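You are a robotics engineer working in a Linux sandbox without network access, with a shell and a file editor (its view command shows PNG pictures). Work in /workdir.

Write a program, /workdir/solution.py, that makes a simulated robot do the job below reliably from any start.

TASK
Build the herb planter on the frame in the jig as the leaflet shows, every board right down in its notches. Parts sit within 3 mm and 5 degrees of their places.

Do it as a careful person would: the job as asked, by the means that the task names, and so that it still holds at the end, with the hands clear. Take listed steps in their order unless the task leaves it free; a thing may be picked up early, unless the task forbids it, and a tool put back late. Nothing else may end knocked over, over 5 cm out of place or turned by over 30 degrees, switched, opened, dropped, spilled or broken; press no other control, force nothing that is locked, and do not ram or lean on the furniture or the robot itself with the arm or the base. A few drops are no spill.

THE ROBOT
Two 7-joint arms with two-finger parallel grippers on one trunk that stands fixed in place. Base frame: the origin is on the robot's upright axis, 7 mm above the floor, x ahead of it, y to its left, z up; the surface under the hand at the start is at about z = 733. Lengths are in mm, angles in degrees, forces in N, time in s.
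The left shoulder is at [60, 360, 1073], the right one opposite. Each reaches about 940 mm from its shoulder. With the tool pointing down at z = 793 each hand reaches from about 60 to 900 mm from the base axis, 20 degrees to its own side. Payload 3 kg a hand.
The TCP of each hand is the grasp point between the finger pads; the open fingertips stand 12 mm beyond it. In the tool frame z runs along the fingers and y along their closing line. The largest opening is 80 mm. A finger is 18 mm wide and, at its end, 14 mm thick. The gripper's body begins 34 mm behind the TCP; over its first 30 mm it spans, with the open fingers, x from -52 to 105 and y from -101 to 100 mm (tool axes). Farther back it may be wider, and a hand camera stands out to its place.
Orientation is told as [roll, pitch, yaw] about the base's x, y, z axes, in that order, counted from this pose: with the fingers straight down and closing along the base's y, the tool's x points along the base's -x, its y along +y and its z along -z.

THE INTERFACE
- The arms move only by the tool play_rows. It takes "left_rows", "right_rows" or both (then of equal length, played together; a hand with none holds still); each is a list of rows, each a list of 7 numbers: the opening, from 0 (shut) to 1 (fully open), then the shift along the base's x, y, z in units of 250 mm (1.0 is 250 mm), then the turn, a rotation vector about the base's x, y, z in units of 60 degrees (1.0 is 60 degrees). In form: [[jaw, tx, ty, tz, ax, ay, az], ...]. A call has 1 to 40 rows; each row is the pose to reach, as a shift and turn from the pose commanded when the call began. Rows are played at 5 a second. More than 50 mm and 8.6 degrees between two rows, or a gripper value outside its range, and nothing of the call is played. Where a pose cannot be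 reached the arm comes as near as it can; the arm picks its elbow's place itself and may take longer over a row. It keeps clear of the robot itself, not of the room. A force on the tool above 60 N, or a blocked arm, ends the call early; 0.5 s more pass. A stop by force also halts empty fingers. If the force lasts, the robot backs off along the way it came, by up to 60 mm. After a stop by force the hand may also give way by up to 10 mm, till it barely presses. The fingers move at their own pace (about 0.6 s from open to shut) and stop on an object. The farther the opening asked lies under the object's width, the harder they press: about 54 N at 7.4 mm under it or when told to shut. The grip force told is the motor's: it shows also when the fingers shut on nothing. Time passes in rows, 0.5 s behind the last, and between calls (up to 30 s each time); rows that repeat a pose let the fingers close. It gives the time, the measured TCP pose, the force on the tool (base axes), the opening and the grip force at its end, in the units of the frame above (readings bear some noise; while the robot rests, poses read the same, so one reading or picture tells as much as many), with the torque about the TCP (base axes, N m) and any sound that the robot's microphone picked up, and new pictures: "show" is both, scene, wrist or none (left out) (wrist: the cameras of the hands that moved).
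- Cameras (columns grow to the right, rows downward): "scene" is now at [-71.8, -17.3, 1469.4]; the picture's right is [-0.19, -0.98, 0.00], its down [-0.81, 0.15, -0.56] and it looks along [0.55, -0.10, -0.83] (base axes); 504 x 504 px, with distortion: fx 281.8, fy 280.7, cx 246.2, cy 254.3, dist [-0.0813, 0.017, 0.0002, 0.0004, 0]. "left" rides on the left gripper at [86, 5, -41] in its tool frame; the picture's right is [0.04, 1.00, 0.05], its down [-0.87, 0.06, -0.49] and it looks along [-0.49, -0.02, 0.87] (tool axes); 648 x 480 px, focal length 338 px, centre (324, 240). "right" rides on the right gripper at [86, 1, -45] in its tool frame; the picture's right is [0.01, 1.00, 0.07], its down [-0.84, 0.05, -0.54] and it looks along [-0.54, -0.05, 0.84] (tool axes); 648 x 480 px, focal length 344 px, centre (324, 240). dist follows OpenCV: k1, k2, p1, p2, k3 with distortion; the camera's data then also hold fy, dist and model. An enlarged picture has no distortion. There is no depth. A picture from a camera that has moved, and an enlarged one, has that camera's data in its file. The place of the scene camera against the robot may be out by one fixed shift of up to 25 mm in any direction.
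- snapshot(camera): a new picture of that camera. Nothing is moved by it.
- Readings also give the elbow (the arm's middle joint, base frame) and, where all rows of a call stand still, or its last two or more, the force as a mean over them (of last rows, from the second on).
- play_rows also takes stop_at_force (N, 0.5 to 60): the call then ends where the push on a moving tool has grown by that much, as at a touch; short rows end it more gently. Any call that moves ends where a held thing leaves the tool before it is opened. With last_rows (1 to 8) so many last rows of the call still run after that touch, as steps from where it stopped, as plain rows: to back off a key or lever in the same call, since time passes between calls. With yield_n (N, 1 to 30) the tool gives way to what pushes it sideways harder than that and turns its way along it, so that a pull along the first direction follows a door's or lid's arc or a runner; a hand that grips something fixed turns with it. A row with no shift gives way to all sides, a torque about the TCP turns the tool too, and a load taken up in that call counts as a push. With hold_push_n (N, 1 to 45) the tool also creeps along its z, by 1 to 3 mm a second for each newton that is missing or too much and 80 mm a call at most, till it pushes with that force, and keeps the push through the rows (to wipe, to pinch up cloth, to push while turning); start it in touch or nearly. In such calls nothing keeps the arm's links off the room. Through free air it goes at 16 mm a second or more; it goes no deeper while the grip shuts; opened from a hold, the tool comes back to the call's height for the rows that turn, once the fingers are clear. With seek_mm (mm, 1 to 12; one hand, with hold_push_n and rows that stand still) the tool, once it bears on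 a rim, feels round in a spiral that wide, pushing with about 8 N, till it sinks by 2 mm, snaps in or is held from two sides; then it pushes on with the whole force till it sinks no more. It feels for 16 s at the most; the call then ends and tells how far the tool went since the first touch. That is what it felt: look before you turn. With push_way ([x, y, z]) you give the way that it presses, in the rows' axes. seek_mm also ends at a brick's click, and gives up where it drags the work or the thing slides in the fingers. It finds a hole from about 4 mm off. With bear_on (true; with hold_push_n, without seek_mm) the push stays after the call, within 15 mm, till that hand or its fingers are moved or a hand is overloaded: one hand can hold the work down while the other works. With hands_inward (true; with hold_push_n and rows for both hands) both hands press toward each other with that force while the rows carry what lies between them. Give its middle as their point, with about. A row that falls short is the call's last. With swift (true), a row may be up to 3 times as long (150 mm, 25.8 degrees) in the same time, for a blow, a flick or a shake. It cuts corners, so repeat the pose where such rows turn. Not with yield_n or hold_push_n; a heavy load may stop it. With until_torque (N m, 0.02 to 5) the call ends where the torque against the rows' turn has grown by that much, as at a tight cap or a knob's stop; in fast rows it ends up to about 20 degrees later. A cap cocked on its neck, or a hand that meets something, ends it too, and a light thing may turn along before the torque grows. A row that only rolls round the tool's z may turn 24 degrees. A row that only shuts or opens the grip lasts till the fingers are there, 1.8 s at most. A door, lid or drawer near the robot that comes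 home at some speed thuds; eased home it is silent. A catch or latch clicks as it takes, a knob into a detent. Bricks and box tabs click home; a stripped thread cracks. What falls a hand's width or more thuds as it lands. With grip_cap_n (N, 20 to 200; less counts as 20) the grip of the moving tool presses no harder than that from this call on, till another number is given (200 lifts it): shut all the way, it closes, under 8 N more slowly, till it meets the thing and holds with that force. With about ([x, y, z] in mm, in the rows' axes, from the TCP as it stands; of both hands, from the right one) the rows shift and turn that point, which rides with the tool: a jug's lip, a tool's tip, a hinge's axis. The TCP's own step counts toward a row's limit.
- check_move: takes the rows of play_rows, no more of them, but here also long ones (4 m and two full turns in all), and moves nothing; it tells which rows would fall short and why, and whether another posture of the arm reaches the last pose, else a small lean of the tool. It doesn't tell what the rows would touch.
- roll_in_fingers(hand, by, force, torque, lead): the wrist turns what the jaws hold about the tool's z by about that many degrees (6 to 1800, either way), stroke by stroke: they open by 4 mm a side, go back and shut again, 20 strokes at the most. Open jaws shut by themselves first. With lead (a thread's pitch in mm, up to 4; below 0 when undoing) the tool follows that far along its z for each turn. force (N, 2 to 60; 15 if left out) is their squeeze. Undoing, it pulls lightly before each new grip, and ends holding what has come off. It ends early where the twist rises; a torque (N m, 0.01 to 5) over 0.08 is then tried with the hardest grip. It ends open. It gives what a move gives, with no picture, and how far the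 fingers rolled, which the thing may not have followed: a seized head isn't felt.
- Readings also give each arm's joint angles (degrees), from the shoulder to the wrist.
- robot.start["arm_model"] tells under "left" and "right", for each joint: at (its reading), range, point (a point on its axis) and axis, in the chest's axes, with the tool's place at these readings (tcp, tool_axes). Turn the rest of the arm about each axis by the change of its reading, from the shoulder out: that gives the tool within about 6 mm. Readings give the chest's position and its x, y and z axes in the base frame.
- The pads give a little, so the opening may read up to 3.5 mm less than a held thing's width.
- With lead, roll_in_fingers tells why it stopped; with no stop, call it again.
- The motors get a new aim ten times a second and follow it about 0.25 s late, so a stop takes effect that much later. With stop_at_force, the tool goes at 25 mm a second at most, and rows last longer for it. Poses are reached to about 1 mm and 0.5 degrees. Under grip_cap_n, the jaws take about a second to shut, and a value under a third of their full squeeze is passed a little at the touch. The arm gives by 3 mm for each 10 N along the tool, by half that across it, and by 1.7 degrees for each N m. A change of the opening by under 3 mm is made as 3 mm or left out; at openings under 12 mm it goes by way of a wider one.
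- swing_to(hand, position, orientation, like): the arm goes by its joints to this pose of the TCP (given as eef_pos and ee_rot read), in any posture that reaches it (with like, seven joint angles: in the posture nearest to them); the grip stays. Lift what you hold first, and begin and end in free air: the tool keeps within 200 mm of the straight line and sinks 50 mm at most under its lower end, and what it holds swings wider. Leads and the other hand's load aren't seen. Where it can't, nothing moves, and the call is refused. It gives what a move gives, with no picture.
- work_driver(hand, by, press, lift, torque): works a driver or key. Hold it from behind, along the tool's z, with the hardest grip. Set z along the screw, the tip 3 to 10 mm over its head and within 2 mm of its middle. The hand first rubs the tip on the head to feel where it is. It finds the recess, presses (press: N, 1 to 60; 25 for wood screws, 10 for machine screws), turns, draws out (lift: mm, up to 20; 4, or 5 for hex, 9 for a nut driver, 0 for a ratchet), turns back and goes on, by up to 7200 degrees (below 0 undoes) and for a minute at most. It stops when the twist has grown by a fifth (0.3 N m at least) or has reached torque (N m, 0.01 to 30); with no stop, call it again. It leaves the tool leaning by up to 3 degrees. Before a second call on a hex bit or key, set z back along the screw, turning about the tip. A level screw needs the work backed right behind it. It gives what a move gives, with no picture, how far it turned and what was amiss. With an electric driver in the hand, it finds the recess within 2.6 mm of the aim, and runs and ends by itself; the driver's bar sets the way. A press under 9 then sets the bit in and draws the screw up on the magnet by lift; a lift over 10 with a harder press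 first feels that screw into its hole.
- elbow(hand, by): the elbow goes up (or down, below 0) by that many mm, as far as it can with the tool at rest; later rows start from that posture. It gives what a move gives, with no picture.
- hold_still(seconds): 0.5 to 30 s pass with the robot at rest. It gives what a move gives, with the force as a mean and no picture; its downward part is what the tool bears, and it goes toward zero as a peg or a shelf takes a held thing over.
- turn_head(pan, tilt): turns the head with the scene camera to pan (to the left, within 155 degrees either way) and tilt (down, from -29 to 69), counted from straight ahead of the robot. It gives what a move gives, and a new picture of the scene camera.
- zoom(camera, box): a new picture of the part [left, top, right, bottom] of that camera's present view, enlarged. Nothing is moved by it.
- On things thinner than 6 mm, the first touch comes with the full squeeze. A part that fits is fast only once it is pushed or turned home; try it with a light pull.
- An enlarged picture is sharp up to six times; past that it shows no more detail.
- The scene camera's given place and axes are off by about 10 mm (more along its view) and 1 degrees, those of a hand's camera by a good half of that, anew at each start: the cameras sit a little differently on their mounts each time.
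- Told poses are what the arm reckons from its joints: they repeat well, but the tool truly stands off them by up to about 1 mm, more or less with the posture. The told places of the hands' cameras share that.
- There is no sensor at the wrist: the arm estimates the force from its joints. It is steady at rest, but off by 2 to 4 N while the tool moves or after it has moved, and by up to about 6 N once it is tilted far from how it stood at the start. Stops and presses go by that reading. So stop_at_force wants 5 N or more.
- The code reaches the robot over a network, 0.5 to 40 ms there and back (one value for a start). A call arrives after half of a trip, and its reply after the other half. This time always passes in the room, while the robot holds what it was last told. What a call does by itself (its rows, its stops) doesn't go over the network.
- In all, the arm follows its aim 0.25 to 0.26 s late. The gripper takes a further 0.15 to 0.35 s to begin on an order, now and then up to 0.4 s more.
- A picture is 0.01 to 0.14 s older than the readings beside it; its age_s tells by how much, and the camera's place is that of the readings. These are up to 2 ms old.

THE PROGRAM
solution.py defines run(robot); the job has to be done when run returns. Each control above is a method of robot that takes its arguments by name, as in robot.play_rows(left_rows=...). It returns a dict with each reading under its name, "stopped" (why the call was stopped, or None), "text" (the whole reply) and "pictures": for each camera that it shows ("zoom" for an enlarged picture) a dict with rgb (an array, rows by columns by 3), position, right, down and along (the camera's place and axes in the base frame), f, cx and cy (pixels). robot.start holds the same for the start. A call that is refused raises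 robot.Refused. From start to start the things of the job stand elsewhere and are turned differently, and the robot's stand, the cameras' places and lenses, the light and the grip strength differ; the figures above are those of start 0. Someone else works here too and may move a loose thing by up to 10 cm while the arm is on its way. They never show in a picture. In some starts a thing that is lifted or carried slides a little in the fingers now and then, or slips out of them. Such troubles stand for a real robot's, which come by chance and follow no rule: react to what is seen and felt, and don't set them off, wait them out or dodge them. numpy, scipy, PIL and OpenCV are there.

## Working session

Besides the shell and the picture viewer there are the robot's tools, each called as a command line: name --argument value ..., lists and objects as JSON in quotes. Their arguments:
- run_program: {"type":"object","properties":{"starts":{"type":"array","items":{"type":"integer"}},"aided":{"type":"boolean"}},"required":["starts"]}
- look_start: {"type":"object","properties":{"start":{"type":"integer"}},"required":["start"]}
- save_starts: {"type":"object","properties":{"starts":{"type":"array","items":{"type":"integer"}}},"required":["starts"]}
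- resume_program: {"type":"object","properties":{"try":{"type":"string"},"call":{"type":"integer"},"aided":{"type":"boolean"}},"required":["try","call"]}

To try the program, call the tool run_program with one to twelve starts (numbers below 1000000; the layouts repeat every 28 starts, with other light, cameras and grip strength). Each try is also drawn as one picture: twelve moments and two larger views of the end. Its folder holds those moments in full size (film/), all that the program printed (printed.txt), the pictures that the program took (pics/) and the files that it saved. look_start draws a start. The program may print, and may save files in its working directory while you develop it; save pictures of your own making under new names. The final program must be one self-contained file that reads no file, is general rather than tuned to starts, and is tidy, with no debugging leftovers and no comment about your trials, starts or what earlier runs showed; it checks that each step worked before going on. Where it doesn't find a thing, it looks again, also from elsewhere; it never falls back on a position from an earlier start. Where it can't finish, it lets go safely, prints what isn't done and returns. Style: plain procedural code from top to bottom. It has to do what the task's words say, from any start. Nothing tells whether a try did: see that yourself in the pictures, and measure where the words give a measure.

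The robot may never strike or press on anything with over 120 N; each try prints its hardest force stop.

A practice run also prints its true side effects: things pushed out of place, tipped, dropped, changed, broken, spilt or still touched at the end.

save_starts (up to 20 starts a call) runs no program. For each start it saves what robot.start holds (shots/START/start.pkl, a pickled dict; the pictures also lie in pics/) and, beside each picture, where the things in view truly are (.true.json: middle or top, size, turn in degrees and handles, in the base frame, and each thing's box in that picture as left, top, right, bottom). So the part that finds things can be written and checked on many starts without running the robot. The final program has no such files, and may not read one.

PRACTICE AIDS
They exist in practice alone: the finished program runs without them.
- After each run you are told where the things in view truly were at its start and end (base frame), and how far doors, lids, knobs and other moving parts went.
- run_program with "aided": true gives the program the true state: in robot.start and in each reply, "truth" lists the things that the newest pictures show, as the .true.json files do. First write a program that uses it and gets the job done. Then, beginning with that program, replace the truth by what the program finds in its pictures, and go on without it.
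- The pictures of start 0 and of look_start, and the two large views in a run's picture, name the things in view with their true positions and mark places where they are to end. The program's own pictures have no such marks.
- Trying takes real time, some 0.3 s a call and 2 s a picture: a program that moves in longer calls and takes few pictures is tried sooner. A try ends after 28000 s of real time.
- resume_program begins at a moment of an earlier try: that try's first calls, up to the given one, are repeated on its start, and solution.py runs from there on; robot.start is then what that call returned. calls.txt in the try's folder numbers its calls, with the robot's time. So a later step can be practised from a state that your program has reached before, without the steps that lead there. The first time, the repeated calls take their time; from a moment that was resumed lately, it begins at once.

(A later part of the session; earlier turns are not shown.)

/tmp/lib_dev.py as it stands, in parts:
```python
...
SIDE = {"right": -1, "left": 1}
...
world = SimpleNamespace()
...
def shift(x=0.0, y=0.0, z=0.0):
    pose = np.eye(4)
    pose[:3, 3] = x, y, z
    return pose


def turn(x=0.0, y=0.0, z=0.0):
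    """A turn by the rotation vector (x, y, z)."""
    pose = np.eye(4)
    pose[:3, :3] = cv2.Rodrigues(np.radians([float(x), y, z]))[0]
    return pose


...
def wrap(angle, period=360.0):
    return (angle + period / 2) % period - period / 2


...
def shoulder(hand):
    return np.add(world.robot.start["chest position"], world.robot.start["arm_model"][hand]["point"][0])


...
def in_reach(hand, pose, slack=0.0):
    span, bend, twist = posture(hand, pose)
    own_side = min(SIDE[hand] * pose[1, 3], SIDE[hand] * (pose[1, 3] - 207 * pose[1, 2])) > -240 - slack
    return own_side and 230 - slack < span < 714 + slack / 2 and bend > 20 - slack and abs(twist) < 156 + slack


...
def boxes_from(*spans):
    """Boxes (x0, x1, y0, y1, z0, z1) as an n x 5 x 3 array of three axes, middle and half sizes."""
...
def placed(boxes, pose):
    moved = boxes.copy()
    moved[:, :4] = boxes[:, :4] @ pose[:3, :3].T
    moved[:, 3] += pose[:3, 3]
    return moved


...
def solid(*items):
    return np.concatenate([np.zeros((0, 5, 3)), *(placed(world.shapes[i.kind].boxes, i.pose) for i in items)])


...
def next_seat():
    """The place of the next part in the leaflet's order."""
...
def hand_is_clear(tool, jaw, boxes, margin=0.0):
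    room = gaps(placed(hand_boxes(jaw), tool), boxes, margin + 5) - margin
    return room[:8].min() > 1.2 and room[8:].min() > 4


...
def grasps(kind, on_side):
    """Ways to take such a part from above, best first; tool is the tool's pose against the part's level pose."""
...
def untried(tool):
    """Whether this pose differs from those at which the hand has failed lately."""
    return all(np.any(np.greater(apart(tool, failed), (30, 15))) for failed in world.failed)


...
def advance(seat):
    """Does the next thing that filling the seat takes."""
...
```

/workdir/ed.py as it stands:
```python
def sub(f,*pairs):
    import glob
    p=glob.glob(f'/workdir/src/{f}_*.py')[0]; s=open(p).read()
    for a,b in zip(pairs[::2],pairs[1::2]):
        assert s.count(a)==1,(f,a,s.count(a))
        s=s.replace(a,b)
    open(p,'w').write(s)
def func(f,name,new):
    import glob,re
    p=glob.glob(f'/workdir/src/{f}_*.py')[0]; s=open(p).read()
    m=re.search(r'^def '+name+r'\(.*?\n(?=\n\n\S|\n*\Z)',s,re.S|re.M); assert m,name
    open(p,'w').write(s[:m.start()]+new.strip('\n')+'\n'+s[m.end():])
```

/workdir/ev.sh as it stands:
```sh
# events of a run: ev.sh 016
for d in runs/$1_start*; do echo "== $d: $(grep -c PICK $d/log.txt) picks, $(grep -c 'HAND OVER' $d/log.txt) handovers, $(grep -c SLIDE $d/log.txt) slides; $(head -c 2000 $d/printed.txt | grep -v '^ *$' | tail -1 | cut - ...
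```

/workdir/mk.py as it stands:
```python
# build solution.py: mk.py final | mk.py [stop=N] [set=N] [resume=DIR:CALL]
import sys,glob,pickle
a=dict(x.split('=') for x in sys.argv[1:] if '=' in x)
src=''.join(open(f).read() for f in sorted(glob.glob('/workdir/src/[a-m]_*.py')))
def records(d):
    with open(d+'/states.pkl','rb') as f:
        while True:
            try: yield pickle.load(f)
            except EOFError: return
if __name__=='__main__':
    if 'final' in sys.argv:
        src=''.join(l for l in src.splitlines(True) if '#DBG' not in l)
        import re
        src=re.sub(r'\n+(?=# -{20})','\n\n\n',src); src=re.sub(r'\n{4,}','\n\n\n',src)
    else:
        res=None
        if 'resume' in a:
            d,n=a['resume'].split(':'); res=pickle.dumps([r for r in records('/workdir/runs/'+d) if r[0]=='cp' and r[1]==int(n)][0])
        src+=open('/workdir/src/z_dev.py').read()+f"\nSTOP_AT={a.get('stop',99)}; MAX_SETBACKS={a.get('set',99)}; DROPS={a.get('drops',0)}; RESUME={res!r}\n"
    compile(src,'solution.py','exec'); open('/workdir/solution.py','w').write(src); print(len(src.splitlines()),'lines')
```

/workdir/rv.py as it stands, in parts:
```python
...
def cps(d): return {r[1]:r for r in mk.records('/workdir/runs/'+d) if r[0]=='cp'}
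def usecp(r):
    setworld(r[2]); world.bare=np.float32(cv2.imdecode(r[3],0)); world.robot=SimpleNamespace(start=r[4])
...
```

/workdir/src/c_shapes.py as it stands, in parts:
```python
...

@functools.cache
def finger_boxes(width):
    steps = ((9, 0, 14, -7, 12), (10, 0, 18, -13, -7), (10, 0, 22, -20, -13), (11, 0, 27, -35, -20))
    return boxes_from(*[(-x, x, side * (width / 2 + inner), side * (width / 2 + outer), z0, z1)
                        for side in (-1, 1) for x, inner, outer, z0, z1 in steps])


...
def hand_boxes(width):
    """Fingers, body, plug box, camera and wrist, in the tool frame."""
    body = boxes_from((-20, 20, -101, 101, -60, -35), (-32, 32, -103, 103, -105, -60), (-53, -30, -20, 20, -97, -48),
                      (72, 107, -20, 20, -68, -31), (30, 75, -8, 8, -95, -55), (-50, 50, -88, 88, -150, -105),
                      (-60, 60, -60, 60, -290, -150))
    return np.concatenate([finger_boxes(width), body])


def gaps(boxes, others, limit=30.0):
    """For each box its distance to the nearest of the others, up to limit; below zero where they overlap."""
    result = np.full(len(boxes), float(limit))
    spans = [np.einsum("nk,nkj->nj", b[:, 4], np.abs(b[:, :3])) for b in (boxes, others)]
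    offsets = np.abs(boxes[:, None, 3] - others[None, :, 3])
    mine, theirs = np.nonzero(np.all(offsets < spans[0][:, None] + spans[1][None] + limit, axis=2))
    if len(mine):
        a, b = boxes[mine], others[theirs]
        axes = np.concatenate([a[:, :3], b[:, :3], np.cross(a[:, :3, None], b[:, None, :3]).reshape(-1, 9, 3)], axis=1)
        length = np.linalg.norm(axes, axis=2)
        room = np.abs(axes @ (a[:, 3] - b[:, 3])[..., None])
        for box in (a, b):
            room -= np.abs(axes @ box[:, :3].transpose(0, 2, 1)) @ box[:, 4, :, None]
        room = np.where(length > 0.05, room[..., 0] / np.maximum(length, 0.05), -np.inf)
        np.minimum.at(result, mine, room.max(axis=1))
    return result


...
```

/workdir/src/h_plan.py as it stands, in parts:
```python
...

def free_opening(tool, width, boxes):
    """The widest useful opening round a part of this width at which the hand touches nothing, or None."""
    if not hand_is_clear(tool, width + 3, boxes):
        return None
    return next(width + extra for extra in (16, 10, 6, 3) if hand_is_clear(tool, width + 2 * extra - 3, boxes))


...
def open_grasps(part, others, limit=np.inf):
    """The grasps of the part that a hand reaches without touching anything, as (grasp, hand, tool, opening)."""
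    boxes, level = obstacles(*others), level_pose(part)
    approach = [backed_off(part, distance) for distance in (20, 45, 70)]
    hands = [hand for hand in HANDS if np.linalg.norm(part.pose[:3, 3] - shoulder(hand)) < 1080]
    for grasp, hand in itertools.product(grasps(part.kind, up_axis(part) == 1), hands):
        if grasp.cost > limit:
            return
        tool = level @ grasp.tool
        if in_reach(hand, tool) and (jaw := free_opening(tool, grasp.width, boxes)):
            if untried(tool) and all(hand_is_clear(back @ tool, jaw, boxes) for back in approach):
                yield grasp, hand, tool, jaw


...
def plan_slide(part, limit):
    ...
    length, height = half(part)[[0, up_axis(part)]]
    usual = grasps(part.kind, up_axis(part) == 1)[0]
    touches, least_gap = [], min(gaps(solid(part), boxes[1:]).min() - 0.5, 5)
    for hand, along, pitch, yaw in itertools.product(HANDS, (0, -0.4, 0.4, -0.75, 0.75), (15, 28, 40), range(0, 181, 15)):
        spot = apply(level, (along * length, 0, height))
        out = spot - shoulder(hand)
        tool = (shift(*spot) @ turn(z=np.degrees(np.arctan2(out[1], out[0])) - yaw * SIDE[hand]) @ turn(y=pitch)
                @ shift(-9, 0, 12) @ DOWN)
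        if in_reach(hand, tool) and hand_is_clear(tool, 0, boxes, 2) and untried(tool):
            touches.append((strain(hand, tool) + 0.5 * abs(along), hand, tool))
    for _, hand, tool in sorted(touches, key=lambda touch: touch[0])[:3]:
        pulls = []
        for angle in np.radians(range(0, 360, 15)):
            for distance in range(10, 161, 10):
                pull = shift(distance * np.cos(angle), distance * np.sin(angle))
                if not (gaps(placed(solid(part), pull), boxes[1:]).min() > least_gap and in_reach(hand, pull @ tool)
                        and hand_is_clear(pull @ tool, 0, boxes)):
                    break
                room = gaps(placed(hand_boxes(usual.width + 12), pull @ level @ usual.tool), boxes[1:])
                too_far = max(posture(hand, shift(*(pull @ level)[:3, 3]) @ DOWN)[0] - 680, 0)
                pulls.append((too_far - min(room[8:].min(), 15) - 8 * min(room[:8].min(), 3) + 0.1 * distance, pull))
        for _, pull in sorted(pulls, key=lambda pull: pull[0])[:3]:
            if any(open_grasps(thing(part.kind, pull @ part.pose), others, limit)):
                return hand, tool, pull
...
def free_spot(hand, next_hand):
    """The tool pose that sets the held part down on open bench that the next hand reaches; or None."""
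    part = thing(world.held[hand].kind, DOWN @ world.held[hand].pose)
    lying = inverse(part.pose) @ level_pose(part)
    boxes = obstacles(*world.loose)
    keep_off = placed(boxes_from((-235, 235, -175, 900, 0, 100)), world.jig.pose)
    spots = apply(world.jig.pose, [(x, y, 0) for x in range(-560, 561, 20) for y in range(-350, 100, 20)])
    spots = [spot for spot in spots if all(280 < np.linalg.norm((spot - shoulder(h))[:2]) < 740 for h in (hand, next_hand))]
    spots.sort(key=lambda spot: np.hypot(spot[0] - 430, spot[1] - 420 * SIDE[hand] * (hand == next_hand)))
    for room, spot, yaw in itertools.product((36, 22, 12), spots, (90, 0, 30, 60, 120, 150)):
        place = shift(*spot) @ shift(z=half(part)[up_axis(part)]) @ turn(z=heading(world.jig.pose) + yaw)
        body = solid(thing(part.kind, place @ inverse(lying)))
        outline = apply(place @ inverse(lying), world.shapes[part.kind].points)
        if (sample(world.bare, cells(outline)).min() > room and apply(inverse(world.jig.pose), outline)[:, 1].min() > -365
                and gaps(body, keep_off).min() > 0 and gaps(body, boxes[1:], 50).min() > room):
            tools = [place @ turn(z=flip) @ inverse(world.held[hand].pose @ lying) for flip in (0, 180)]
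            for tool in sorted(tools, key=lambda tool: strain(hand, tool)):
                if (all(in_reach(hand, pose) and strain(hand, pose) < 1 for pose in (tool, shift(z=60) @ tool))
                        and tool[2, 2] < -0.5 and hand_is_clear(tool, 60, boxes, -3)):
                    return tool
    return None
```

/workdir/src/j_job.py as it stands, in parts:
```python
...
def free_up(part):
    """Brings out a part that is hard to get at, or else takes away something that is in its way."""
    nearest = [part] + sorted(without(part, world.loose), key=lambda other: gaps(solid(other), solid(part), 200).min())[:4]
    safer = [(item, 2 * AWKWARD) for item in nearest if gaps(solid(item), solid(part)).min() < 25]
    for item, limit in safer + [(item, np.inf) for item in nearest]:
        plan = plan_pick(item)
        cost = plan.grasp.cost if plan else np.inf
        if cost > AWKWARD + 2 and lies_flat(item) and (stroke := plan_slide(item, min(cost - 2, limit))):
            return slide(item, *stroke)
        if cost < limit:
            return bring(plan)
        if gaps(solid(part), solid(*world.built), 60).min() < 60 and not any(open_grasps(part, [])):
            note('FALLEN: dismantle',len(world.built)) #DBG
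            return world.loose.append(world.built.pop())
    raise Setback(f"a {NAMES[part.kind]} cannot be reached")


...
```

```bash
cd /workdir && cat > e53.py <<'EOF'
from ed import *
func('b','posture','''
def forearm(hand, pose):
    """With the elbow up: the wrist's distance from the shoulder, and the forearm's direction in the tool's axes."""
    flange = pose[:3, 3] - 207 * pose[:3, 2] - shoulder(hand)
    way = flange @ pose[:3, :3]
    for _ in range(3):
        x, y, z = flange - 88 * pose[:3, :2] @ way[:2] / np.hypot(*way[:2])
        level, span = np.hypot(x, y), np.linalg.norm((x, y, z))
        slope = np.arctan2(z, level) - np.arccos(min((span ** 2 + 393 ** 2 - 327 ** 2) / (2 * span * 393), 1)) - 0.21
        way = (x / level * np.cos(slope), y / level * np.cos(slope), np.sin(slope)) @ pose[:3, :3]
    return span, way


def posture(hand, pose):
    """The wrist's distance from the shoulder, its bend, and its twist from mid-range."""
    span, (x, y, z) = forearm(hand, pose)
    return span, np.degrees(np.arccos(z)), wrap(45 * SIDE[hand] - np.degrees(np.arctan2(y, -x)))
''')
sub('h','def free_opening(','''def arm_fits(hand, tool, boxes):
    """Whether the arm reaches the pose with the drum of its wrist joint clear of the boxes."""
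    x, y, _ = forearm(hand, tool)[1]
    joint = tool @ turn(z=np.degrees(np.arctan2(y, x))) @ shift(-88, 0, -207)
    return in_reach(hand, tool) and gaps(placed(wrist_boxes(), joint), boxes, 5).min() > 4


def free_opening(''',
'''            if untried(tool) and all(hand_is_clear(back @ tool, jaw, boxes) for back in approach):
''','''            if untried(tool) and arm_fits(hand, tool, boxes) and all(hand_is_clear(up @ tool, jaw, boxes) for up in approach):
''',
'if in_reach(hand, tool) and hand_is_clear(tool, 0, boxes, 2) and untried(tool):','if arm_fits(hand, tool, boxes) and hand_is_clear(tool, 0, boxes, 2) and untried(tool):',
'> least_gap and in_reach(hand, pull @ tool)','> least_gap and arm_fits(hand, pull @ tool, boxes)',
'''                if (all(in_reach(hand, pose) and strain''','''                if (all(arm_fits(hand, pose, boxes) and strain''')
sub('c','''def gaps(''','''@functools.cache
def wrist_boxes():
    return np.concatenate([placed(boxes_from((-52, 52, -130, 130, -22, 22)), turn(y=angle)) for angle in (0, 45, 90, 135)])


def gaps(''','"""Fingers, body, plug box, camera and wrist, in the tool frame."""','"""Fingers, body, plug box, camera and flange, in the tool frame."""')
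EOF
python e53.py; python mk.py; cat > t42.py <<'EOF'
# replay the planner's decisions at late checkpoints
from rv import *
import dev
for d in sys.argv[1:]:
    run=d[5:]; C=cps(run); L=list(open(d+'/log.txt')); grasps.cache_clear()
    for c,r in C.items():
        if len(r[2]['built'])<11: continue
        usecp(r); out=[]
        dev.bring=lambda plan,seat=None: out.append(('bring',plan.part.kind,plan.part.pose[:2,3].round(),round(float(plan.cost),2),plan.serves,bool(seat)))
        dev.slide=lambda part,hand,tool,pull: out.append(('slide',part.kind,part.pose[:2,3].round(),0,pull[:2,3]))
        try: advance(next_seat())
        except Setback as e: out.append(('setback',str(e),0,-1))
        old=[l for l in L if l.split()[:1]==[str(c)] and ('PICK' in l or 'SLIDE' in l)]
        if not old or not out or ('cost %s '%out[0][3] not in old[0] and not (out[0][0]=='slide' and 'SLIDE' in old[0])): print(run,c,len(r[2]['built']),out,' '.join(old[0].split()[2:]) if old else '',flush=True)
EOF
(python t42.py runs/024_* > /tmp/a.txt 2>&1 &  python t42.py runs/025_* > /tmp/b.txt 2>&1; wait); cat /tmp/a.txt /tmp/b.txt | cut -c1-230
```

```text
1767 lines
024_start118 474 17 [('bring', 'cap', array([807., -98.]), 13.01, False, True)] PICK right cap 2 [806.84 -98.23 740.81] grip [-2.21 0.13 12.09] jaw 47.54 cost 12.7 False
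024_start121 423 15 [('bring', 'cap', array([ 842., -124.]), 7.72, False, False)] PICK right strip 2 [ 375.17 -265.72 743.88] grip [-30.47 -0. -8.42] jaw 29.64 cost 3.43 True
024_start121 444 16 [('bring', 'cap', array([ 842., -124.]), 9.83, False, False)] PICK right strip 2 [770.78 86.86 743.88] grip [-0.61 0. 7.66] jaw 29.64 cost 4.01 True
024_start121 465 17 [('bring', 'cap', array([ 842., -124.]), 14.34, False, True)] PICK right cap 2 [ 841.93 -124.4 742.22] grip [-33.6 0.13 9.99] jaw 46.43 cost 12.22 False
025_start128 435 15 [('bring', 'cap', array([ 831., -142.]), 8.26, False, False)] PICK right strip 2 [ 569.98 -407.03 743.62] grip [21.14 0. 15.29] jaw 30.03 cost 3.51 True
025_start128 455 16 [('slide', 'cap', array([ 831., -142.]), 0, array([-8.66,  5.  ]))] PICK right strip 2 [659.83 97.28 743.62] grip [-22.17 -0. -0.47] jaw 30.03 cost 2.59 True
025_start128 474 17 [('slide', 'cap', array([ 831., -142.]), 0, array([-8.66,  5.  ]))] PICK right cap 2 [ 830.6 -142.01 741.93] grip [-23.89 0.13 4.25] jaw 47.31 cost 11.08 False
025_start128 529 17 [('slide', 'cap', array([ 832., -141.]), 0, array([-9.66,  2.59]))] PICK right cap 2 [ 600.49 -645.6 741.92] grip [-22.75 0. 1.13] jaw 46.06 cost 2.38 True
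025_start128 547 18 [('setback', 'a cap rail cannot be reached', 0, -1)] PICK right cap 2 [ 831.7 -140.76 741.92] grip [-12.26 0.13 9.2 ] jaw 47.31 cost 11.52 False
025_start128 602 18 [('setback', 'a cap rail cannot be reached', 0, -1)] PICK right cap 2 [ 831.36 -140.77 741.92] grip [-23.61 -0.13 7.2 ] jaw 47.31 cost 11.82 False
025_start131 410 12 [('bring', 'long', array([703., 417.]), 5.88, True, True)] PICK left long 1 [703.21 417.01 739.64] grip [ 8.89 0. 13.99] jaw 53.97 cost 5.72 True
```

```bash
cd /workdir && cat > e54.py <<'EOF'
from ed import *
sub('j','solid(*world.built), 60).min() < 60 and','solid(*world.built), 150).min() < 150 and')
EOF
python e54.py; python mk.py
```

```text
1767 lines
```

run_program --starts '[145,146,147,148,149,150,151,152,153,156,157,159]'

```text
start 145: the program ran to its end; ended at 789 s after 512 calls; force stops 0; side effects: none; picture: runs/026_start145/film.png
truly, at the start (base frame, mm): floor slat middle [806.0, -358.0, 750.0], turned 104.0 degrees; floor slat middle [897.0, -469.0, 750.0], turned 85.0 degrees; floor slat middle [728.0, -549.0, 750.0], turned -95.0 degrees; long notched board middle [696.0, 59.0, 761.0], turned -15.0 degrees; long notched board middle [481.0, -9.0, 761.0], turned 93.0 degrees; short notched board middle [681.0, -281.0, 761.0], turned -12.0 degrees; short notched board middle [715.0, 211.0, 761.0], turned 178.0 degrees; long notched board middle [708.0, 176.0, 761.0], turned -7.0 degrees; long notched board middle [572.0, -333.0, 761.0], turned 171.0 degrees; short notched board middle [370.0, -253.0, 761.0], turned -23.0 degrees; short notched board middle [577.0, -413.0, 761.0], turned -16.0 degrees; long notched board middle [532.0, -467.0, 761.0], turned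 165.0 degrees; long notched board middle [739.0, 376.0, 749.0], turned 154.0 degrees; short notched board middle [733.0, 267.0, 761.0], turned 175.0 degrees; short notched board middle [466.0, -573.0, 749.0], turned 149.0 degrees; dowelled strip middle [667.0, 127.0, 759.0], turned -23.0 degrees
truly, at the end (base frame, mm): long notched board middle [729.0, -109.0, 771.0], turned -97.0 degrees; long notched board middle [621.0, -97.0, 771.0], turned 83.0 degrees; short notched board middle [664.0, -196.0, 790.0], turned -7.0 degrees; short notched board middle [664.0, -196.0, 830.0], turned -7.0 degrees; long notched board middle [621.0, -97.0, 810.0], turned -97.0 degrees; long notched board middle [729.0, -109.0, 810.0], turned -97.0 degrees; short notched board middle [686.0, -10.0, 830.0], turned 173.0 degrees; short notched board middle [686.0, -10.0, 790.0], turned -7.0 degrees; long notched board middle [729.0, -109.0, 849.0], turned -97.0 degrees; long notched board middle [621.0, -97.0, 849.0], turned -97.0 degrees; short notched board middle [663.0, -196.0, 869.0], turned -7.0 degrees; short notched board middle [686.0, -10.0, 869.0], turned 173.0 degrees; dowelled strip middle [728.0, -109.0, 886.0], turned -97.0 degrees; dowelled strip middle [620.0, -96.0, 886.0], turned 83.0 degrees; dark cap rail middle [728.0, -109.0, 896.0], turned 83.0 degrees; dark cap rail middle [620.0, -96.0, 896.0], turned -97.0 degrees

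start 146: the program ran to its end; ended at 767 s after 516 calls; force stops 0; side effects: none; picture: runs/026_start146/film.png
truly, at the start (base frame, mm): floor slat middle [828.0, -292.0, 741.0], turned -20.0 degrees; floor slat middle [666.0, -568.0, 741.0], turned -115.0 degrees; floor slat middle [757.0, -419.0, 741.0], turned 10.0 degrees; long notched board middle [637.0, -495.0, 752.0], turned 7.0 degrees; long notched board middle [705.0, 115.0, 752.0], turned -5.0 degrees; short notched board middle [589.0, -290.0, 752.0], turned -13.0 degrees; short notched board middle [372.0, -159.0, 752.0], turned 128.0 degrees; long notched board middle [590.0, -334.0, 752.0], turned -5.0 degrees; long notched board middle [665.0, 236.0, 752.0], turned -16.0 degrees; short notched board middle [603.0, -378.0, 740.0], turned -3.0 degrees; short notched board middle [586.0, -445.0, 752.0], turned -7.0 degrees; long notched board middle [721.0, 78.0, 752.0], turned 175.0 degrees; long notched board middle [631.0, 410.0, 740.0], turned 163.0 degrees; short notched board middle [729.0, 298.0, 752.0], turned 161.0 degrees; short notched board middle [480.0, -599.0, 740.0], turned -86.0 degrees; dowelled strip middle [475.0, -42.0, 750.0], turned -90.0 degrees
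truly, at the end (base frame, mm): long notched board middle [700.0, -110.0, 843.0], turned 85.0 degrees; long notched board middle [700.0, -110.0, 802.0], turned -95.0 degrees; short notched board middle [637.0, -202.0, 782.0], turned -5.0 degrees; short notched board middle [652.0, -11.0, 782.0], turned 175.0 degrees; long notched board middle [700.0, -111.0, 762.0], turned 85.0 degrees; long notched board middle [589.0, -101.0, 802.0], turned -95.0 degrees; short notched board middle [652.0, -10.0, 823.0], turned -5.0 degrees; short notched board middle [637.0, -201.0, 823.0], turned -5.0 degrees; long notched board middle [589.0, -102.0, 762.0], turned 85.0 degrees; long notched board middle [589.0, -100.0, 843.0], turned -95.0 degrees; short notched board middle [637.0, -200.0, 863.0], turned -5.0 degrees; short notched board middle [653.0, -9.0, 863.0], turned -5.0 degrees; dowelled strip middle [589.0, -99.0, 881.0], turned -95.0 degrees; dowelled strip middle [700.0, -109.0, 881.0], turned -95.0 degrees; dark cap rail middle [700.0, -108.0, 891.0], turned 85.0 degrees; dark cap rail middle [590.0, -99.0, 891.0], turned -95.0 degrees

start 147: the program ran to its end; ended at 842 s after 571 calls; force stops 0; side effects: none; picture: runs/026_start147/film.png
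truly, at the start (base frame, mm): floor slat middle [778.0, -545.0, 757.0], turned 145.0 degrees; floor slat middle [856.0, -695.0, 757.0], turned 3.0 degrees; floor slat middle [680.0, -678.0, 757.0], turned -6.0 degrees; long notched board middle [774.0, -196.0, 769.0], turned -15.0 degrees; long notched board middle [770.0, 35.0, 769.0], turned 159.0 degrees; short notched board middle [617.0, -489.0, 769.0], turned -10.0 degrees; short notched board middle [525.0, -510.0, 769.0], turned -24.0 degrees; long notched board middle [814.0, -76.0, 756.0], turned 164.0 degrees; long notched board middle [502.0, -316.0, 769.0], turned 65.0 degrees; short notched board middle [500.0, -538.0, 769.0], turned -25.0 degrees; short notched board middle [730.0, -126.0, 769.0], turned 166.0 degrees; long notched board middle [551.0, -601.0, 769.0], turned -7.0 degrees; long notched board middle [827.0, 124.0, 756.0], turned 159.0 degrees; short notched board middle [526.0, -676.0, 756.0], turned -14.0 degrees; short notched board middle [706.0, -791.0, 756.0], turned 134.0 degrees; dowelled strip middle [501.0, -41.0, 766.0], turned -71.0 degrees
truly, at the end (base frame, mm): long notched board middle [621.0, -310.0, 779.0], turned 75.0 degrees; long notched board middle [621.0, -310.0, 819.0], turned 75.0 degrees; short notched board middle [650.0, -417.0, 799.0], turned -15.0 degrees; short notched board middle [650.0, -418.0, 839.0], turned -15.0 degrees; long notched board middle [729.0, -339.0, 860.0], turned 75.0 degrees; long notched board middle [728.0, -338.0, 779.0], turned 75.0 degrees; short notched board middle [699.0, -231.0, 839.0], turned -15.0 degrees; short notched board middle [699.0, -231.0, 799.0], turned 165.0 degrees; long notched board middle [729.0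, -339.0, 819.0], turned 75.0 degrees; long notched board middle [621.0, -310.0, 860.0], turned -105.0 degrees; short notched board middle [650.0, -417.0, 880.0], turned 165.0 degrees; short notched board middle [699.0, -231.0, 880.0], turned 165.0 degrees; dowelled strip middle [729.0, -338.0, 897.0], turned -105.0 degrees; dowelled strip middle [621.0, -309.0, 897.0], turned -105.0 degrees; dark cap rail middle [730.0, -337.0, 908.0], turned 75.0 degrees; dark cap rail middle [621.0, -309.0, 908.0], turned 75.0 degrees

start 148: the program ran to its end; ended at 726 s after 487 calls; force stops 0; side effects: none; picture: runs/026_start148/film.png
truly, at the start (base frame, mm): floor slat middle [725.0, -349.0, 746.0], turned 2.0 degrees; floor slat middle [774.0, -433.0, 746.0], turned 14.0 degrees; floor slat middle [627.0, -672.0, 746.0], turned -162.0 degrees; long notched board middle [455.0, 68.0, 757.0], turned 105.0 degrees; long notched board middle [550.0, -359.0, 757.0], turned -2.0 degrees; short notched board middle [589.0, -277.0, 757.0], turned -18.0 degrees; short notched board middle [627.0, 27.0, 757.0], turned -19.0 degrees; long notched board middle [578.0, -504.0, 757.0], turned -174.0 degrees; long notched board middle [381.0, -185.0, 757.0], turned 103.0 degrees; short notched board middle [600.0, -407.0, 757.0], turned -12.0 degrees; short notched board middle [500.0, -443.0, 745.0], turned -8.0 degrees; long notched board middle [703.0, 236.0, 757.0], turned 2.0 degrees; long notched board middle [675.0, 297.0, 745.0], turned -6.0 degrees; short notched board middle [656.0, 143.0, 757.0], turned 180.0 degrees; short notched board middle [507.0, -585.0, 745.0], turned -162.0 degrees; dowelled strip middle [681.0, 185.0, 754.0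], turned 4.0 degrees
truly, at the end (base frame, mm): floor slat middle [658.0, -77.0, 766.0], turned -6.0 degrees; floor slat middle [652.0, -134.0, 766.0], turned -6.0 degrees; floor slat middle [645.0, -192.0, 766.0], turned 174.0 degrees; long notched board middle [599.0, -128.0, 766.0], turned 84.0 degrees; long notched board middle [704.0, -140.0, 766.0], turned 84.0 degrees; short notched board middle [642.0, -225.0, 785.0], turned -6.0 degrees; short notched board middle [661.0, -43.0, 785.0], turned -6.0 degrees; long notched board middle [599.0, -129.0, 804.0], turned -96.0 degrees; long notched board middle [704.0, -140.0, 804.0], turned 84.0 degrees; short notched board middle [641.0, -225.0, 823.0], turned -6.0 degrees; short notched board middle [641.0, -225.0, 862.0], turned -6.0 degrees; long notched board middle [704.0, -141.0, 842.0], turned 84.0 degrees; long notched board middle [599.0, -129.0, 842.0], turned 84.0 degrees; short notched board middle [661.0, -44.0, 823.0], turned -6.0 degrees; short notched board middle [661.0, -44.0, 862.0], turned 174.0 degrees; dowelled strip middle [599.0, -129.0, 878.0], turned -96.0 degrees

start 149: the program ran to its end; ended at 770 s after 518 calls; force stops 0; side effects: none; picture: runs/026_start149/film.png
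truly, at the start (base frame, mm): floor slat middle [877.0, -383.0, 743.0], turned 176.0 degrees; floor slat middle [831.0, -474.0, 743.0], turned -14.0 degrees; floor slat middle [779.0, -628.0, 743.0], turned 45.0 degrees; long notched board middle [627.0, -575.0, 754.0], turned 20.0 degrees; long notched board middle [676.0, 17.0, 754.0], turned -5.0 degrees; short notched board middle [706.0, -366.0, 754.0], turned 2.0 degrees; short notched board middle [569.0, -407.0, 754.0], turned -1.0 degrees; long notched board middle [649.0, 113.0, 754.0], turned 22.0 degrees; long notched board middle [497.0, -2.0, 754.0], turned -89.0 degrees; short notched board middle [661.0, -457.0, 754.0], turned -5.0 degrees; short notched board middle [600.0, -516.0, 742.0], turned -177.0 degrees; long notched board middle [619.0, 210.0, 754.0], turned 16.0 degrees; long notched board middle [642.0, 310.0, 742.0], turned -168.0 degrees; short notched board middle [666.0, -21.0, 754.0], turned 2.0 degrees; short notched board middle [484.0, -669.0, 742.0], turned 172.0 degrees; dowelled strip middle [375.0, -265.0, 752.0], turned -79.0 degrees
truly, at the end (base frame, mm): long notched board middle [606.0, -198.0, 802.0], turned 93.0 degrees; long notched board middle [713.0, -192.0, 763.0], turned 93.0 degrees; short notched board middle [664.0, -287.0, 783.0], turned 3.0 degrees; short notched board middle [665.0, -287.0, 822.0], turned 3.0 degrees; long notched board middle [713.0, -192.0, 802.0], turned 93.0 degrees; long notched board middle [606.0, -198.0, 763.0], turned -87.0 degrees; short notched board middle [655.0, -102.0, 822.0], turned 3.0 degrees; short notched board middle [665.0, -287.0, 861.0], turned 4.0 degrees; long notched board middle [713.0, -191.0, 841.0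], turned -87.0 degrees; long notched board middle [607.0, -198.0, 841.0], turned -87.0 degrees; short notched board middle [654.0, -102.0, 783.0], turned 3.0 degrees; short notched board middle [655.0, -103.0, 861.0], turned -177.0 degrees; dowelled strip middle [713.0, -191.0, 877.0], turned -87.0 degrees; dowelled strip middle [606.0, -197.0, 877.0], turned -87.0 degrees; dark cap rail middle [606.0, -197.0, 887.0], turned -87.0 degrees; dark cap rail middle [713.0, -192.0, 887.0], turned -87.0 degrees

start 150: the program ran to its end; ended at 752 s after 506 calls; force stops 0; side effects: none; picture: runs/026_start150/film.png
truly, at the start (base frame, mm): floor slat middle [819.0, -122.0, 740.0], turned -67.0 degrees; floor slat middle [773.0, -262.0, 740.0], turned 40.0 degrees; floor slat middle [903.0, -216.0, 740.0], turned -34.0 degrees; long notched board middle [491.0, 364.0, 752.0], turned -172.0 degrees; long notched board middle [397.0, -163.0, 752.0], turned 172.0 degrees; short notched board middle [613.0, -136.0, 752.0], turned 4.0 degrees; short notched board middle [662.0, 227.0, 752.0], turned 179.0 degrees; long notched board middle [636.0, 324.0, 752.0], turned -3.0 degrees; long notched board middle [623.0, 276.0, 752.0], turned -178.0 degrees; short notched board middle [628.0, -233.0, 739.0], turned -176.0 degrees; short notched board middle [591.0, -291.0, 752.0], turned -4.0 degrees; long notched board middle [664.0, 456.0, 752.0], turned 26.0 degrees; long notched board middle [542.0, 506.0, 739.0], turned 9.0 degrees; short notched board middle [438.0, 169.0, 752.0], turned -100.0 degrees; short notched board middle [812.0, -400.0, 739.0], turned -162.0 degrees; dowelled strip middle [667.0, -186.0, 749.0], turned -177.0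 degrees
truly, at the end (base frame, mm): floor slat middle [669.0, 51.0, 761.0], turned 5.0 degrees; floor slat middle [663.0, 108.0, 761.0], turned 5.0 degrees; floor slat middle [675.0, -8.0, 761.0], turned -175.0 degrees; long notched board middle [615.0, 45.0, 800.0], turned 95.0 degrees; long notched board middle [722.0, 55.0, 800.0], turned 95.0 degrees; short notched board middle [661.0, 142.0, 780.0], turned -175.0 degrees; short notched board middle [678.0, -42.0, 780.0], turned 5.0 degrees; long notched board middle [615.0, 45.0, 761.0], turned -85.0 degrees; long notched board middle [722.0, 55.0, 761.0], turned 95.0 degrees; short notched board middle [678.0, -42.0, 858.0], turned -175.0 degrees; short notched board middle [660.0, 142.0, 819.0], turned -175.0 degrees; long notched board middle [723.0, 55.0, 839.0], turned -85.0 degrees; long notched board middle [616.0, 45.0, 839.0], turned 95.0 degrees; short notched board middle [678.0, -42.0, 819.0], turned -175.0 degrees; short notched board middle [661.0, 143.0, 858.0], turned -175.0 degrees; dowelled strip middle [723.0, 55.0, 875.0], turned -84.0 degrees

start 151: the program ran to its end; ended at 762 s after 520 calls; force stops 0; side effects: none; picture: runs/026_start151/film.png
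truly, at the start (base frame, mm): floor slat middle [813.0, -452.0, 749.0], turned -8.0 degrees; floor slat middle [758.0, -515.0, 749.0], turned -9.0 degrees; floor slat middle [701.0, -682.0, 749.0], turned 112.0 degrees; long notched board middle [743.0, -78.0, 761.0], turned -10.0 degrees; long notched board middle [558.0, -61.0, 761.0], turned -106.0 degrees; short notched board middle [599.0, -390.0, 761.0], turned -22.0 degrees; short notched board middle [590.0, -426.0, 761.0], turned -26.0 degrees; long notched board middle [798.0, 44.0, 761.0], turned -6.0 degrees; long notched board middle [746.0, 95.0, 761.0], turned 3.0 degrees; short notched board middle [602.0, -497.0, 761.0], turned -2.0 degrees; short notched board middle [592.0, -546.0, 761.0], turned 12.0 degrees; long notched board middle [753.0, 176.0, 761.0], turned -16.0 degrees; long notched board middle [897.0, 270.0, 748.0], turned 160.0 degrees; short notched board middle [400.0, -528.0, 748.0], turned 164.0 degrees; short notched board middle [525.0, -753.0, 748.0], turned 23.0 degrees; dowelled strip middle [754.0, 8.0, 758.0], turned 168.0 degrees
truly, at the end (base frame, mm): long notched board middle [749.0, -233.0, 770.0], turned 77.0 degrees; long notched board middle [646.0, -209.0, 769.0], turned -103.0 degrees; short notched board middle [677.0, -309.0, 789.0], turned -13.0 degrees; short notched board middle [718.0, -132.0, 789.0], turned -13.0 degrees; long notched board middle [749.0, -232.0, 808.0], turned -103.0 degrees; long notched board middle [646.0, -209.0, 807.0], turned -103.0 degrees; short notched board middle [677.0, -309.0, 827.0], turned -13.0 degrees; short notched board middle [718.0, -132.0, 827.0], turned -13.0 degrees; long notched board middle [749.0,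 -232.0, 846.0], turned -103.0 degrees; long notched board middle [647.0, -209.0, 845.0], turned -103.0 degrees; short notched board middle [678.0, -309.0, 865.0], turned -13.0 degrees; short notched board middle [718.0, -132.0, 865.0], turned 167.0 degrees; dowelled strip middle [749.0, -232.0, 881.0], turned 77.0 degrees; dowelled strip middle [646.0, -208.0, 881.0], turned -103.0 degrees; dark cap rail middle [646.0, -208.0, 891.0], turned 78.0 degrees; dark cap rail middle [748.0, -232.0, 891.0], turned -102.0 degrees

start 152: the program ran to its end; ended at 814 s after 539 calls; force stops 0; side effects: none; picture: runs/026_start152/film.png
truly, at the start (base frame, mm): floor slat middle [793.0, -304.0, 754.0], turned -65.0 degrees; floor slat middle [740.0, -503.0, 754.0], turned -117.0 degrees; floor slat middle [533.0, -619.0, 754.0], turned -132.0 degrees; long notched board middle [697.0, 73.0, 753.0], turned 162.0 degrees; long notched board middle [690.0, 148.0, 765.0], turned -3.0 degrees; short notched board middle [589.0, -247.0, 753.0], turned 174.0 degrees; short notched board middle [669.0, -315.0, 765.0], turned -12.0 degrees; long notched board middle [730.0, 182.0, 765.0], turned -6.0 degrees; long notched board middle [711.0, 236.0, 765.0], turned -10.0 degrees; short notched board middle [728.0, 298.0, 765.0], turned -10.0 degrees; short notched board middle [656.0, -405.0, 765.0], turned -2.0 degrees; long notched board middle [638.0, -344.0, 765.0], turned -13.0 degrees; long notched board middle [776.0, 406.0, 753.0], turned -3.0 degrees; short notched board middle [540.0, -445.0, 753.0], turned 179.0 degrees; short notched board middle [576.0, -495.0, 765.0], turned 7.0 degrees; dowelled strip middle [473.0, -30.0, 763.0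], turned 68.0 degrees
truly, at the end (base frame, mm): floor slat middle [674.0, -94.0, 774.0], turned 173.0 degrees; floor slat middle [667.0, -151.0, 774.0], turned 173.0 degrees; long notched board middle [726.0, -101.0, 851.0], turned -97.0 degrees; long notched board middle [621.0, -88.0, 774.0], turned -97.0 degrees; short notched board middle [686.0, -4.0, 793.0], turned 173.0 degrees; short notched board middle [663.0, -185.0, 793.0], turned -7.0 degrees; long notched board middle [727.0, -101.0, 813.0], turned 83.0 degrees; long notched board middle [622.0, -88.0, 813.0], turned -97.0 degrees; short notched board middle [686.0, -4.0, 832.0], turned -7.0 degrees; short notched board middle [663.0, -184.0, 832.0], turned -7.0 degrees; long notched board middle [726.0, -101.0, 774.0], turned 83.0 degrees; long notched board middle [622.0, -87.0, 851.0], turned 83.0 degrees; short notched board middle [686.0, -4.0, 870.0], turned 173.0 degrees; short notched board middle [662.0, -185.0, 870.0], turned -8.0 degrees; dowelled strip middle [726.0, -101.0, 887.0], turned 83.0 degrees; dowelled strip middle [621.0, -87.0, 887.0], turned -97.0 degrees

start 153: the program ran to its end; ended at 940 s after 619 calls; force stops 0; side effects: none; picture: runs/026_start153/film.png
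truly, at the start (base frame, mm): floor slat middle [929.0, -416.0, 741.0], turned 39.0 degrees; floor slat middle [821.0, -285.0, 741.0], turned -168.0 degrees; floor slat middle [807.0, -378.0, 741.0], turned -102.0 degrees; long notched board middle [619.0, 89.0, 752.0], turned 21.0 degrees; long notched board middle [680.0, 161.0, 752.0], turned -3.0 degrees; short notched board middle [617.0, -258.0, 752.0], turned -4.0 degrees; short notched board middle [567.0, -310.0, 752.0], turned 17.0 degrees; long notched board middle [708.0, 203.0, 740.0], turned 175.0 degrees; long notched board middle [742.0, 261.0, 740.0], turned -1.0 degrees; short notched board middle [637.0, -344.0, 752.0], turned 8.0 degrees; short notched board middle [445.0, -211.0, 752.0], turned -77.0 degrees; long notched board middle [618.0, -408.0, 752.0], turned 171.0 degrees; long notched board middle [717.0, 421.0, 740.0], turned -5.0 degrees; short notched board middle [501.0, -454.0, 740.0], turned 180.0 degrees; short notched board middle [589.0, -571.0, 740.0], turned 45.0 degrees; dowelled strip middle [438.0, 56.0, 749.0], turned -75.0 degrees
truly, at the end (base frame, mm): floor slat middle [655.0, -128.0, 760.0], turned 179.0 degrees; floor slat middle [658.0, -17.0, 760.0], turned 178.0 degrees; floor slat middle [656.0, -72.0, 760.0], turned 179.0 degrees; long notched board middle [707.0, -73.0, 760.0], turned 89.0 degrees; long notched board middle [606.0, -71.0, 760.0], turned -91.0 degrees; short notched board middle [655.0, -160.0, 779.0], turned -1.0 degrees; short notched board middle [655.0, -160.0, 816.0], turned -1.0 degrees; long notched board middle [606.0, -72.0, 797.0], turned -91.0 degrees; long notched board middle [708.0, -74.0, 834.0], turned 89.0 degrees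; short notched board middle [659.0, 15.0, 816.0], turned -1.0 degrees; short notched board middle [658.0, 15.0, 779.0], turned -1.0 degrees; long notched board middle [708.0, -73.0, 797.0], turned -91.0 degrees; long notched board middle [606.0, -71.0, 834.0], turned 89.0 degrees; short notched board middle [655.0, -160.0, 852.0], turned 179.0 degrees; short notched board middle [658.0, 16.0, 852.0], turned -1.0 degrees; dowelled strip middle [708.0, -73.0, 869.0], turned -91.0 degrees

start 156: the program ran to its end; ended at 760 s after 523 calls; force stops 0; side effects: none; picture: runs/026_start156/film.png
truly, at the start (base frame, mm): floor slat middle [782.0, -356.0, 741.0], turned -41.0 degrees; floor slat middle [820.0, -454.0, 741.0], turned -20.0 degrees; floor slat middle [622.0, -631.0, 741.0], turned -86.0 degrees; long notched board middle [553.0, -514.0, 753.0], turned 177.0 degrees; long notched board middle [621.0, -7.0, 753.0], turned 1.0 degrees; short notched board middle [571.0, -371.0, 753.0], turned -4.0 degrees; short notched board middle [621.0, 24.0, 753.0], turned -179.0 degrees; long notched board middle [367.0, -275.0, 753.0], turned -16.0 degrees; long notched board middle [675.0, 142.0, 753.0], turned -4.0 degrees; short notched board middle [531.0, -462.0, 740.0], turned -180.0 degrees; short notched board middle [367.0, -166.0, 753.0], turned -42.0 degrees; long notched board middle [745.0, 189.0, 753.0], turned -3.0 degrees; long notched board middle [648.0, 280.0, 740.0], turned -178.0 degrees; short notched board middle [596.0, -562.0, 753.0], turned 4.0 degrees; short notched board middle [379.0, -526.0, 740.0], turned 93.0 degrees; dowelled strip middle [570.0, -407.0, 750.0], turned -5.0 degrees
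truly, at the end (base frame, mm): floor slat middle [632.0, -186.0, 762.0], turned -3.0 degrees; long notched board middle [577.0, -184.0, 762.0], turned -93.0 degrees; long notched board middle [687.0, -189.0, 842.0], turned 87.0 degrees; short notched board middle [627.0, -282.0, 782.0], turned -3.0 degrees; short notched board middle [637.0, -92.0, 782.0], turned 177.0 degrees; long notched board middle [687.0, -189.0, 762.0], turned 87.0 degrees; long notched board middle [687.0, -190.0, 802.0], turned -93.0 degrees; short notched board middle [628.0, -281.0, 862.0], turned -3.0 degrees; short notched board middle [628.0, -282.0, 822.0], turned -3.0 degrees; long notched board middle [577.0, -185.0, 802.0], turned -92.0 degrees; long notched board middle [577.0, -184.0, 842.0], turned -93.0 degrees; short notched board middle [636.0, -92.0, 822.0], turned -3.0 degrees; short notched board middle [637.0, -91.0, 862.0], turned 177.0 degrees; dowelled strip middle [688.0, -188.0, 880.0], turned 87.0 degrees; dowelled strip middle [577.0, -183.0, 880.0], turned -93.0 degrees; dark cap rail middle [577.0, -182.0, 890.0], turned 88.0 degrees

start 157: the program ran to its end; ended at 985 s after 678 calls; force stops 0; side effects: none; picture: runs/026_start157/film.png
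truly, at the start (base frame, mm): floor slat middle [842.0, -360.0, 741.0], turned -143.0 degrees; floor slat middle [940.0, -424.0, 741.0], turned -172.0 degrees; floor slat middle [834.0, -448.0, 741.0], turned 157.0 degrees; long notched board middle [708.0, 8.0, 740.0], turned 177.0 degrees; long notched board middle [419.0, 11.0, 752.0], turned -74.0 degrees; short notched board middle [680.0, -301.0, 752.0], turned 0.0 degrees; short notched board middle [627.0, 189.0, 752.0], turned -13.0 degrees; long notched board middle [400.0, -245.0, 752.0], turned -121.0 degrees; long notched board middle [600.0, -343.0, 752.0], turned -23.0 degrees; short notched board middle [561.0, -414.0, 752.0], turned -12.0 degrees; short notched board middle [609.0, -479.0, 752.0], turned -3.0 degrees; long notched board middle [766.0, 258.0, 740.0], turned -8.0 degrees; long notched board middle [776.0, 361.0, 740.0], turned 19.0 degrees; short notched board middle [493.0, -540.0, 740.0], turned 149.0 degrees; short notched board middle [723.0, -661.0, 740.0], turned 124.0 degrees; dowelled strip middle [715.0, 81.0, 750.0], turned 174.0 degrees
truly, at the end (base frame, mm): floor slat middle [689.0, -87.0, 761.0], turned 175.0 degrees; floor slat middle [681.0, -200.0, 761.0], turned -5.0 degrees; floor slat middle [686.0, -143.0, 761.0], turned 175.0 degrees; long notched board middle [633.0, -139.0, 761.0], turned -95.0 degrees; long notched board middle [735.0, -148.0, 798.0], turned -94.0 degrees; short notched board middle [677.0, -233.0, 779.0], turned -5.0 degrees; short notched board middle [691.0, -55.0, 817.0], turned 176.0 degrees; long notched board middle [632.0, -140.0, 798.0], turned -94.0 degrees; long notched board middle [736.0, -148.0, 761.0], turned 86.0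 degrees; short notched board middle [691.0, -55.0, 779.0], turned -4.0 degrees; short notched board middle [677.0, -233.0, 817.0], turned -4.0 degrees; long notched board middle [736.0, -147.0, 835.0], turned 86.0 degrees; long notched board middle [633.0, -140.0, 835.0], turned 86.0 degrees; short notched board middle [678.0, -232.0, 854.0], turned -4.0 degrees; short notched board middle [692.0, -54.0, 854.0], turned -4.0 degrees; dowelled strip middle [737.0, -147.0, 871.0], turned 86.0 degrees

start 159: the program ran to its end; ended at 832 s after 553 calls; force stops 0; side effects: none; picture: runs/026_start159/film.png
truly, at the start (base frame, mm): floor slat middle [802.0, -351.0, 740.0], turned 20.0 degrees; floor slat middle [839.0, -437.0, 740.0], turned 39.0 degrees; floor slat middle [781.0, -614.0, 740.0], turned -6.0 degrees; long notched board middle [789.0, 28.0, 739.0], turned 172.0 degrees; long notched board middle [745.0, 108.0, 739.0], turned 177.0 degrees; short notched board middle [730.0, 156.0, 751.0], turned 176.0 degrees; short notched board middle [605.0, -489.0, 751.0], turned 4.0 degrees; long notched board middle [612.0, -250.0, 751.0], turned 172.0 degrees; long notched board middle [802.0, 194.0, 739.0], turned 172.0 degrees; short notched board middle [430.0, -138.0, 751.0], turned -10.0 degrees; short notched board middle [488.0, -398.0, 751.0], turned -10.0 degrees; long notched board middle [624.0, -315.0, 751.0], turned -18.0 degrees; long notched board middle [703.0, 417.0, 739.0], turned 98.0 degrees; short notched board middle [507.0, 64.0, 751.0], turned -85.0 degrees; short notched board middle [622.0, -606.0, 739.0], turned -78.0 degrees; dowelled strip middle [750.0, 266.0, 749.0], turned 4.0 degrees
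truly, at the end (base frame, mm): floor slat middle [702.0, -56.0, 760.0], turned -8.0 degrees; floor slat middle [694.0, -113.0, 760.0], turned -8.0 degrees; floor slat middle [686.0, -170.0, 760.0], turned -8.0 degrees; long notched board middle [641.0, -106.0, 798.0], turned 82.0 degrees; long notched board middle [746.0, -120.0, 798.0], turned 82.0 degrees; short notched board middle [681.0, -204.0, 818.0], turned 172.0 degrees; short notched board middle [682.0, -204.0, 856.0], turned -8.0 degrees; long notched board middle [746.0, -121.0, 760.0], turned -98.0 degrees; long notched board middle [747.0, -121.0, 837.0], turned -98.0 degrees; short notched board middle [706.0, -22.0, 779.0], turned 172.0 degrees; short notched board middle [707.0, -22.0, 818.0], turned 172.0 degrees; long notched board middle [641.0, -106.0, 760.0], turned 82.0 degrees; long notched board middle [642.0, -106.0, 837.0], turned -98.0 degrees; short notched board middle [681.0, -204.0, 779.0], turned 172.0 degrees; short notched board middle [707.0, -22.0, 856.0], turned -8.0 degrees; dowelled strip middle [642.0, -106.0, 873.0], turned -98.0 degrees
```

```bash
cd /workdir; bash ev.sh 026 130 | grep -v "loose \[3, 6, 6, 2, 2\]\| END 19"
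```

```text
== runs/026_start145: 22 picks, 2 handovers, 3 slides; The planter is built.
== runs/026_start146: 23 picks, 3 handovers, 0 slides; The planter is built.
== runs/026_start147: 26 picks, 4 handovers, 1 slides; The planter is built.
 122 196.2 WOUND right [-64.5, 31.4, 48.9, 129.5, -7.1, 34.6, -100.4] [ 577.39 -451.09 841.03] [459.11 39.62 82.19]
 400 597.3 WOUND right [-16.9, 9.8, 49.3, 146.3, -15.2, 38.3, 0.2] [ 404.78 -129.01 854.4 ] [363.64 36.84 -36.68]
 406 604.4 WOUND right [-15.2, 15.8, 46.2, 145.5, -23.8, 35.8, 6.4] [ 406.3 -128.32 829.41] [366.11 33.07 -36.87]
 451 675.5 WOUND right [-20.3, 10.7, 52.5, 146.3, -17.2, 38.3, 1.7] [ 405.69 -128.85 854.4 ] [364.48 36.89 -36.67]
 454 677.3 WOUND right [-15.3, 18.2, 45.7, 145.0, -27.5, 35.2, 9.0] [ 406.08 -128.12 819.4 ] [366.88 31.57 -37.11]
 457 682.6 WOUND right [-16.1, 16.0, 47.1, 145.5, -24.4, 35.9, 6.9] [ 406.08 -128.12 829.4 ] [366.05 33.07 -36.96]
 470 700.3 WOUND right [-13.0, 19.0, 54.6, 121.3, -39.5, 62.3, -44.9] [507.79 -60.69 948.64] [483.65 55.28 10.66]
== runs/026_start148: 22 picks, 3 handovers, 1 slides; The planter is built.
== runs/026_start149: 23 picks, 3 handovers, 1 slides; The planter is built.
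== runs/026_start150: 22 picks, 3 handovers, 0 slides; The planter is built.
 215 332.8 WOUND left [6.9, 33.1, 45.9, 119.6, -20.4, 52.0, 43.8] [377. -70.07 849.1 ] [495.56 49.92 67.91]
== runs/026_start151: 24 picks, 3 handovers, 1 slides; The planter is built.
== runs/026_start152: 24 picks, 4 handovers, 1 slides; The planter is built.
 149 245.6 WOUND left [-33.8, 4.3, 70.2, 137.8, 71.7, 32.9, -24.9] [467.98 5.51 976.54] [405.91 36.45 16.95]
 150 246.4 SWING left [-33.8, 4.3, 70.2, 137.8, 71.7, 32.9, -24.9]
== runs/026_start153: 29 picks, 5 handovers, 1 slides; The planter is built.
 387 592.7 WOUND left [-13.1, 4.7, 49.3, 137.6, 74.2, 33.0, -27.7] [468.75 5.68 964.39] [406.8 36.11 14.64]
 388 593.5 SWING left [-13.1, 4.7, 49.3, 137.6, 74.1, 33.0, -27.7]
== runs/026_start156: 24 picks, 3 handovers, 1 slides; The planter is built.
 379 561.6 WOUND right [-7.8, 26.5, 48.9, 135.4, -1.1, 33.1, 72.6] [391.89 3.91 839.8 ] [430.18 38.29 -94.16]
== runs/026_start157: 27 picks, 5 handovers, 1 slides; The planter is built.
 105 172.7 WOUND right [-94.1, 33.8, 65.7, 147.8, -24.6, 31.3, -99.2] [ 458.58 -459.31 822.58] [362.89 34.85 98. ]
 111 182.7 DETOUR [-66.1, 14.1, 39.8, 155.0, 8.7, 31.0, -149.0] [ 369.95 -441.59 827.98] [array([243.06, 9.29, 1.36]), array([320.
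 581 859.0 SETBACK the part does not go down
 637 927.2 loose [0, 0, 0, 0, 2] [0.82 0.85] 0.85 17
== runs/026_start159: 25 picks, 5 handovers, 0 slides; The planter is built.
```

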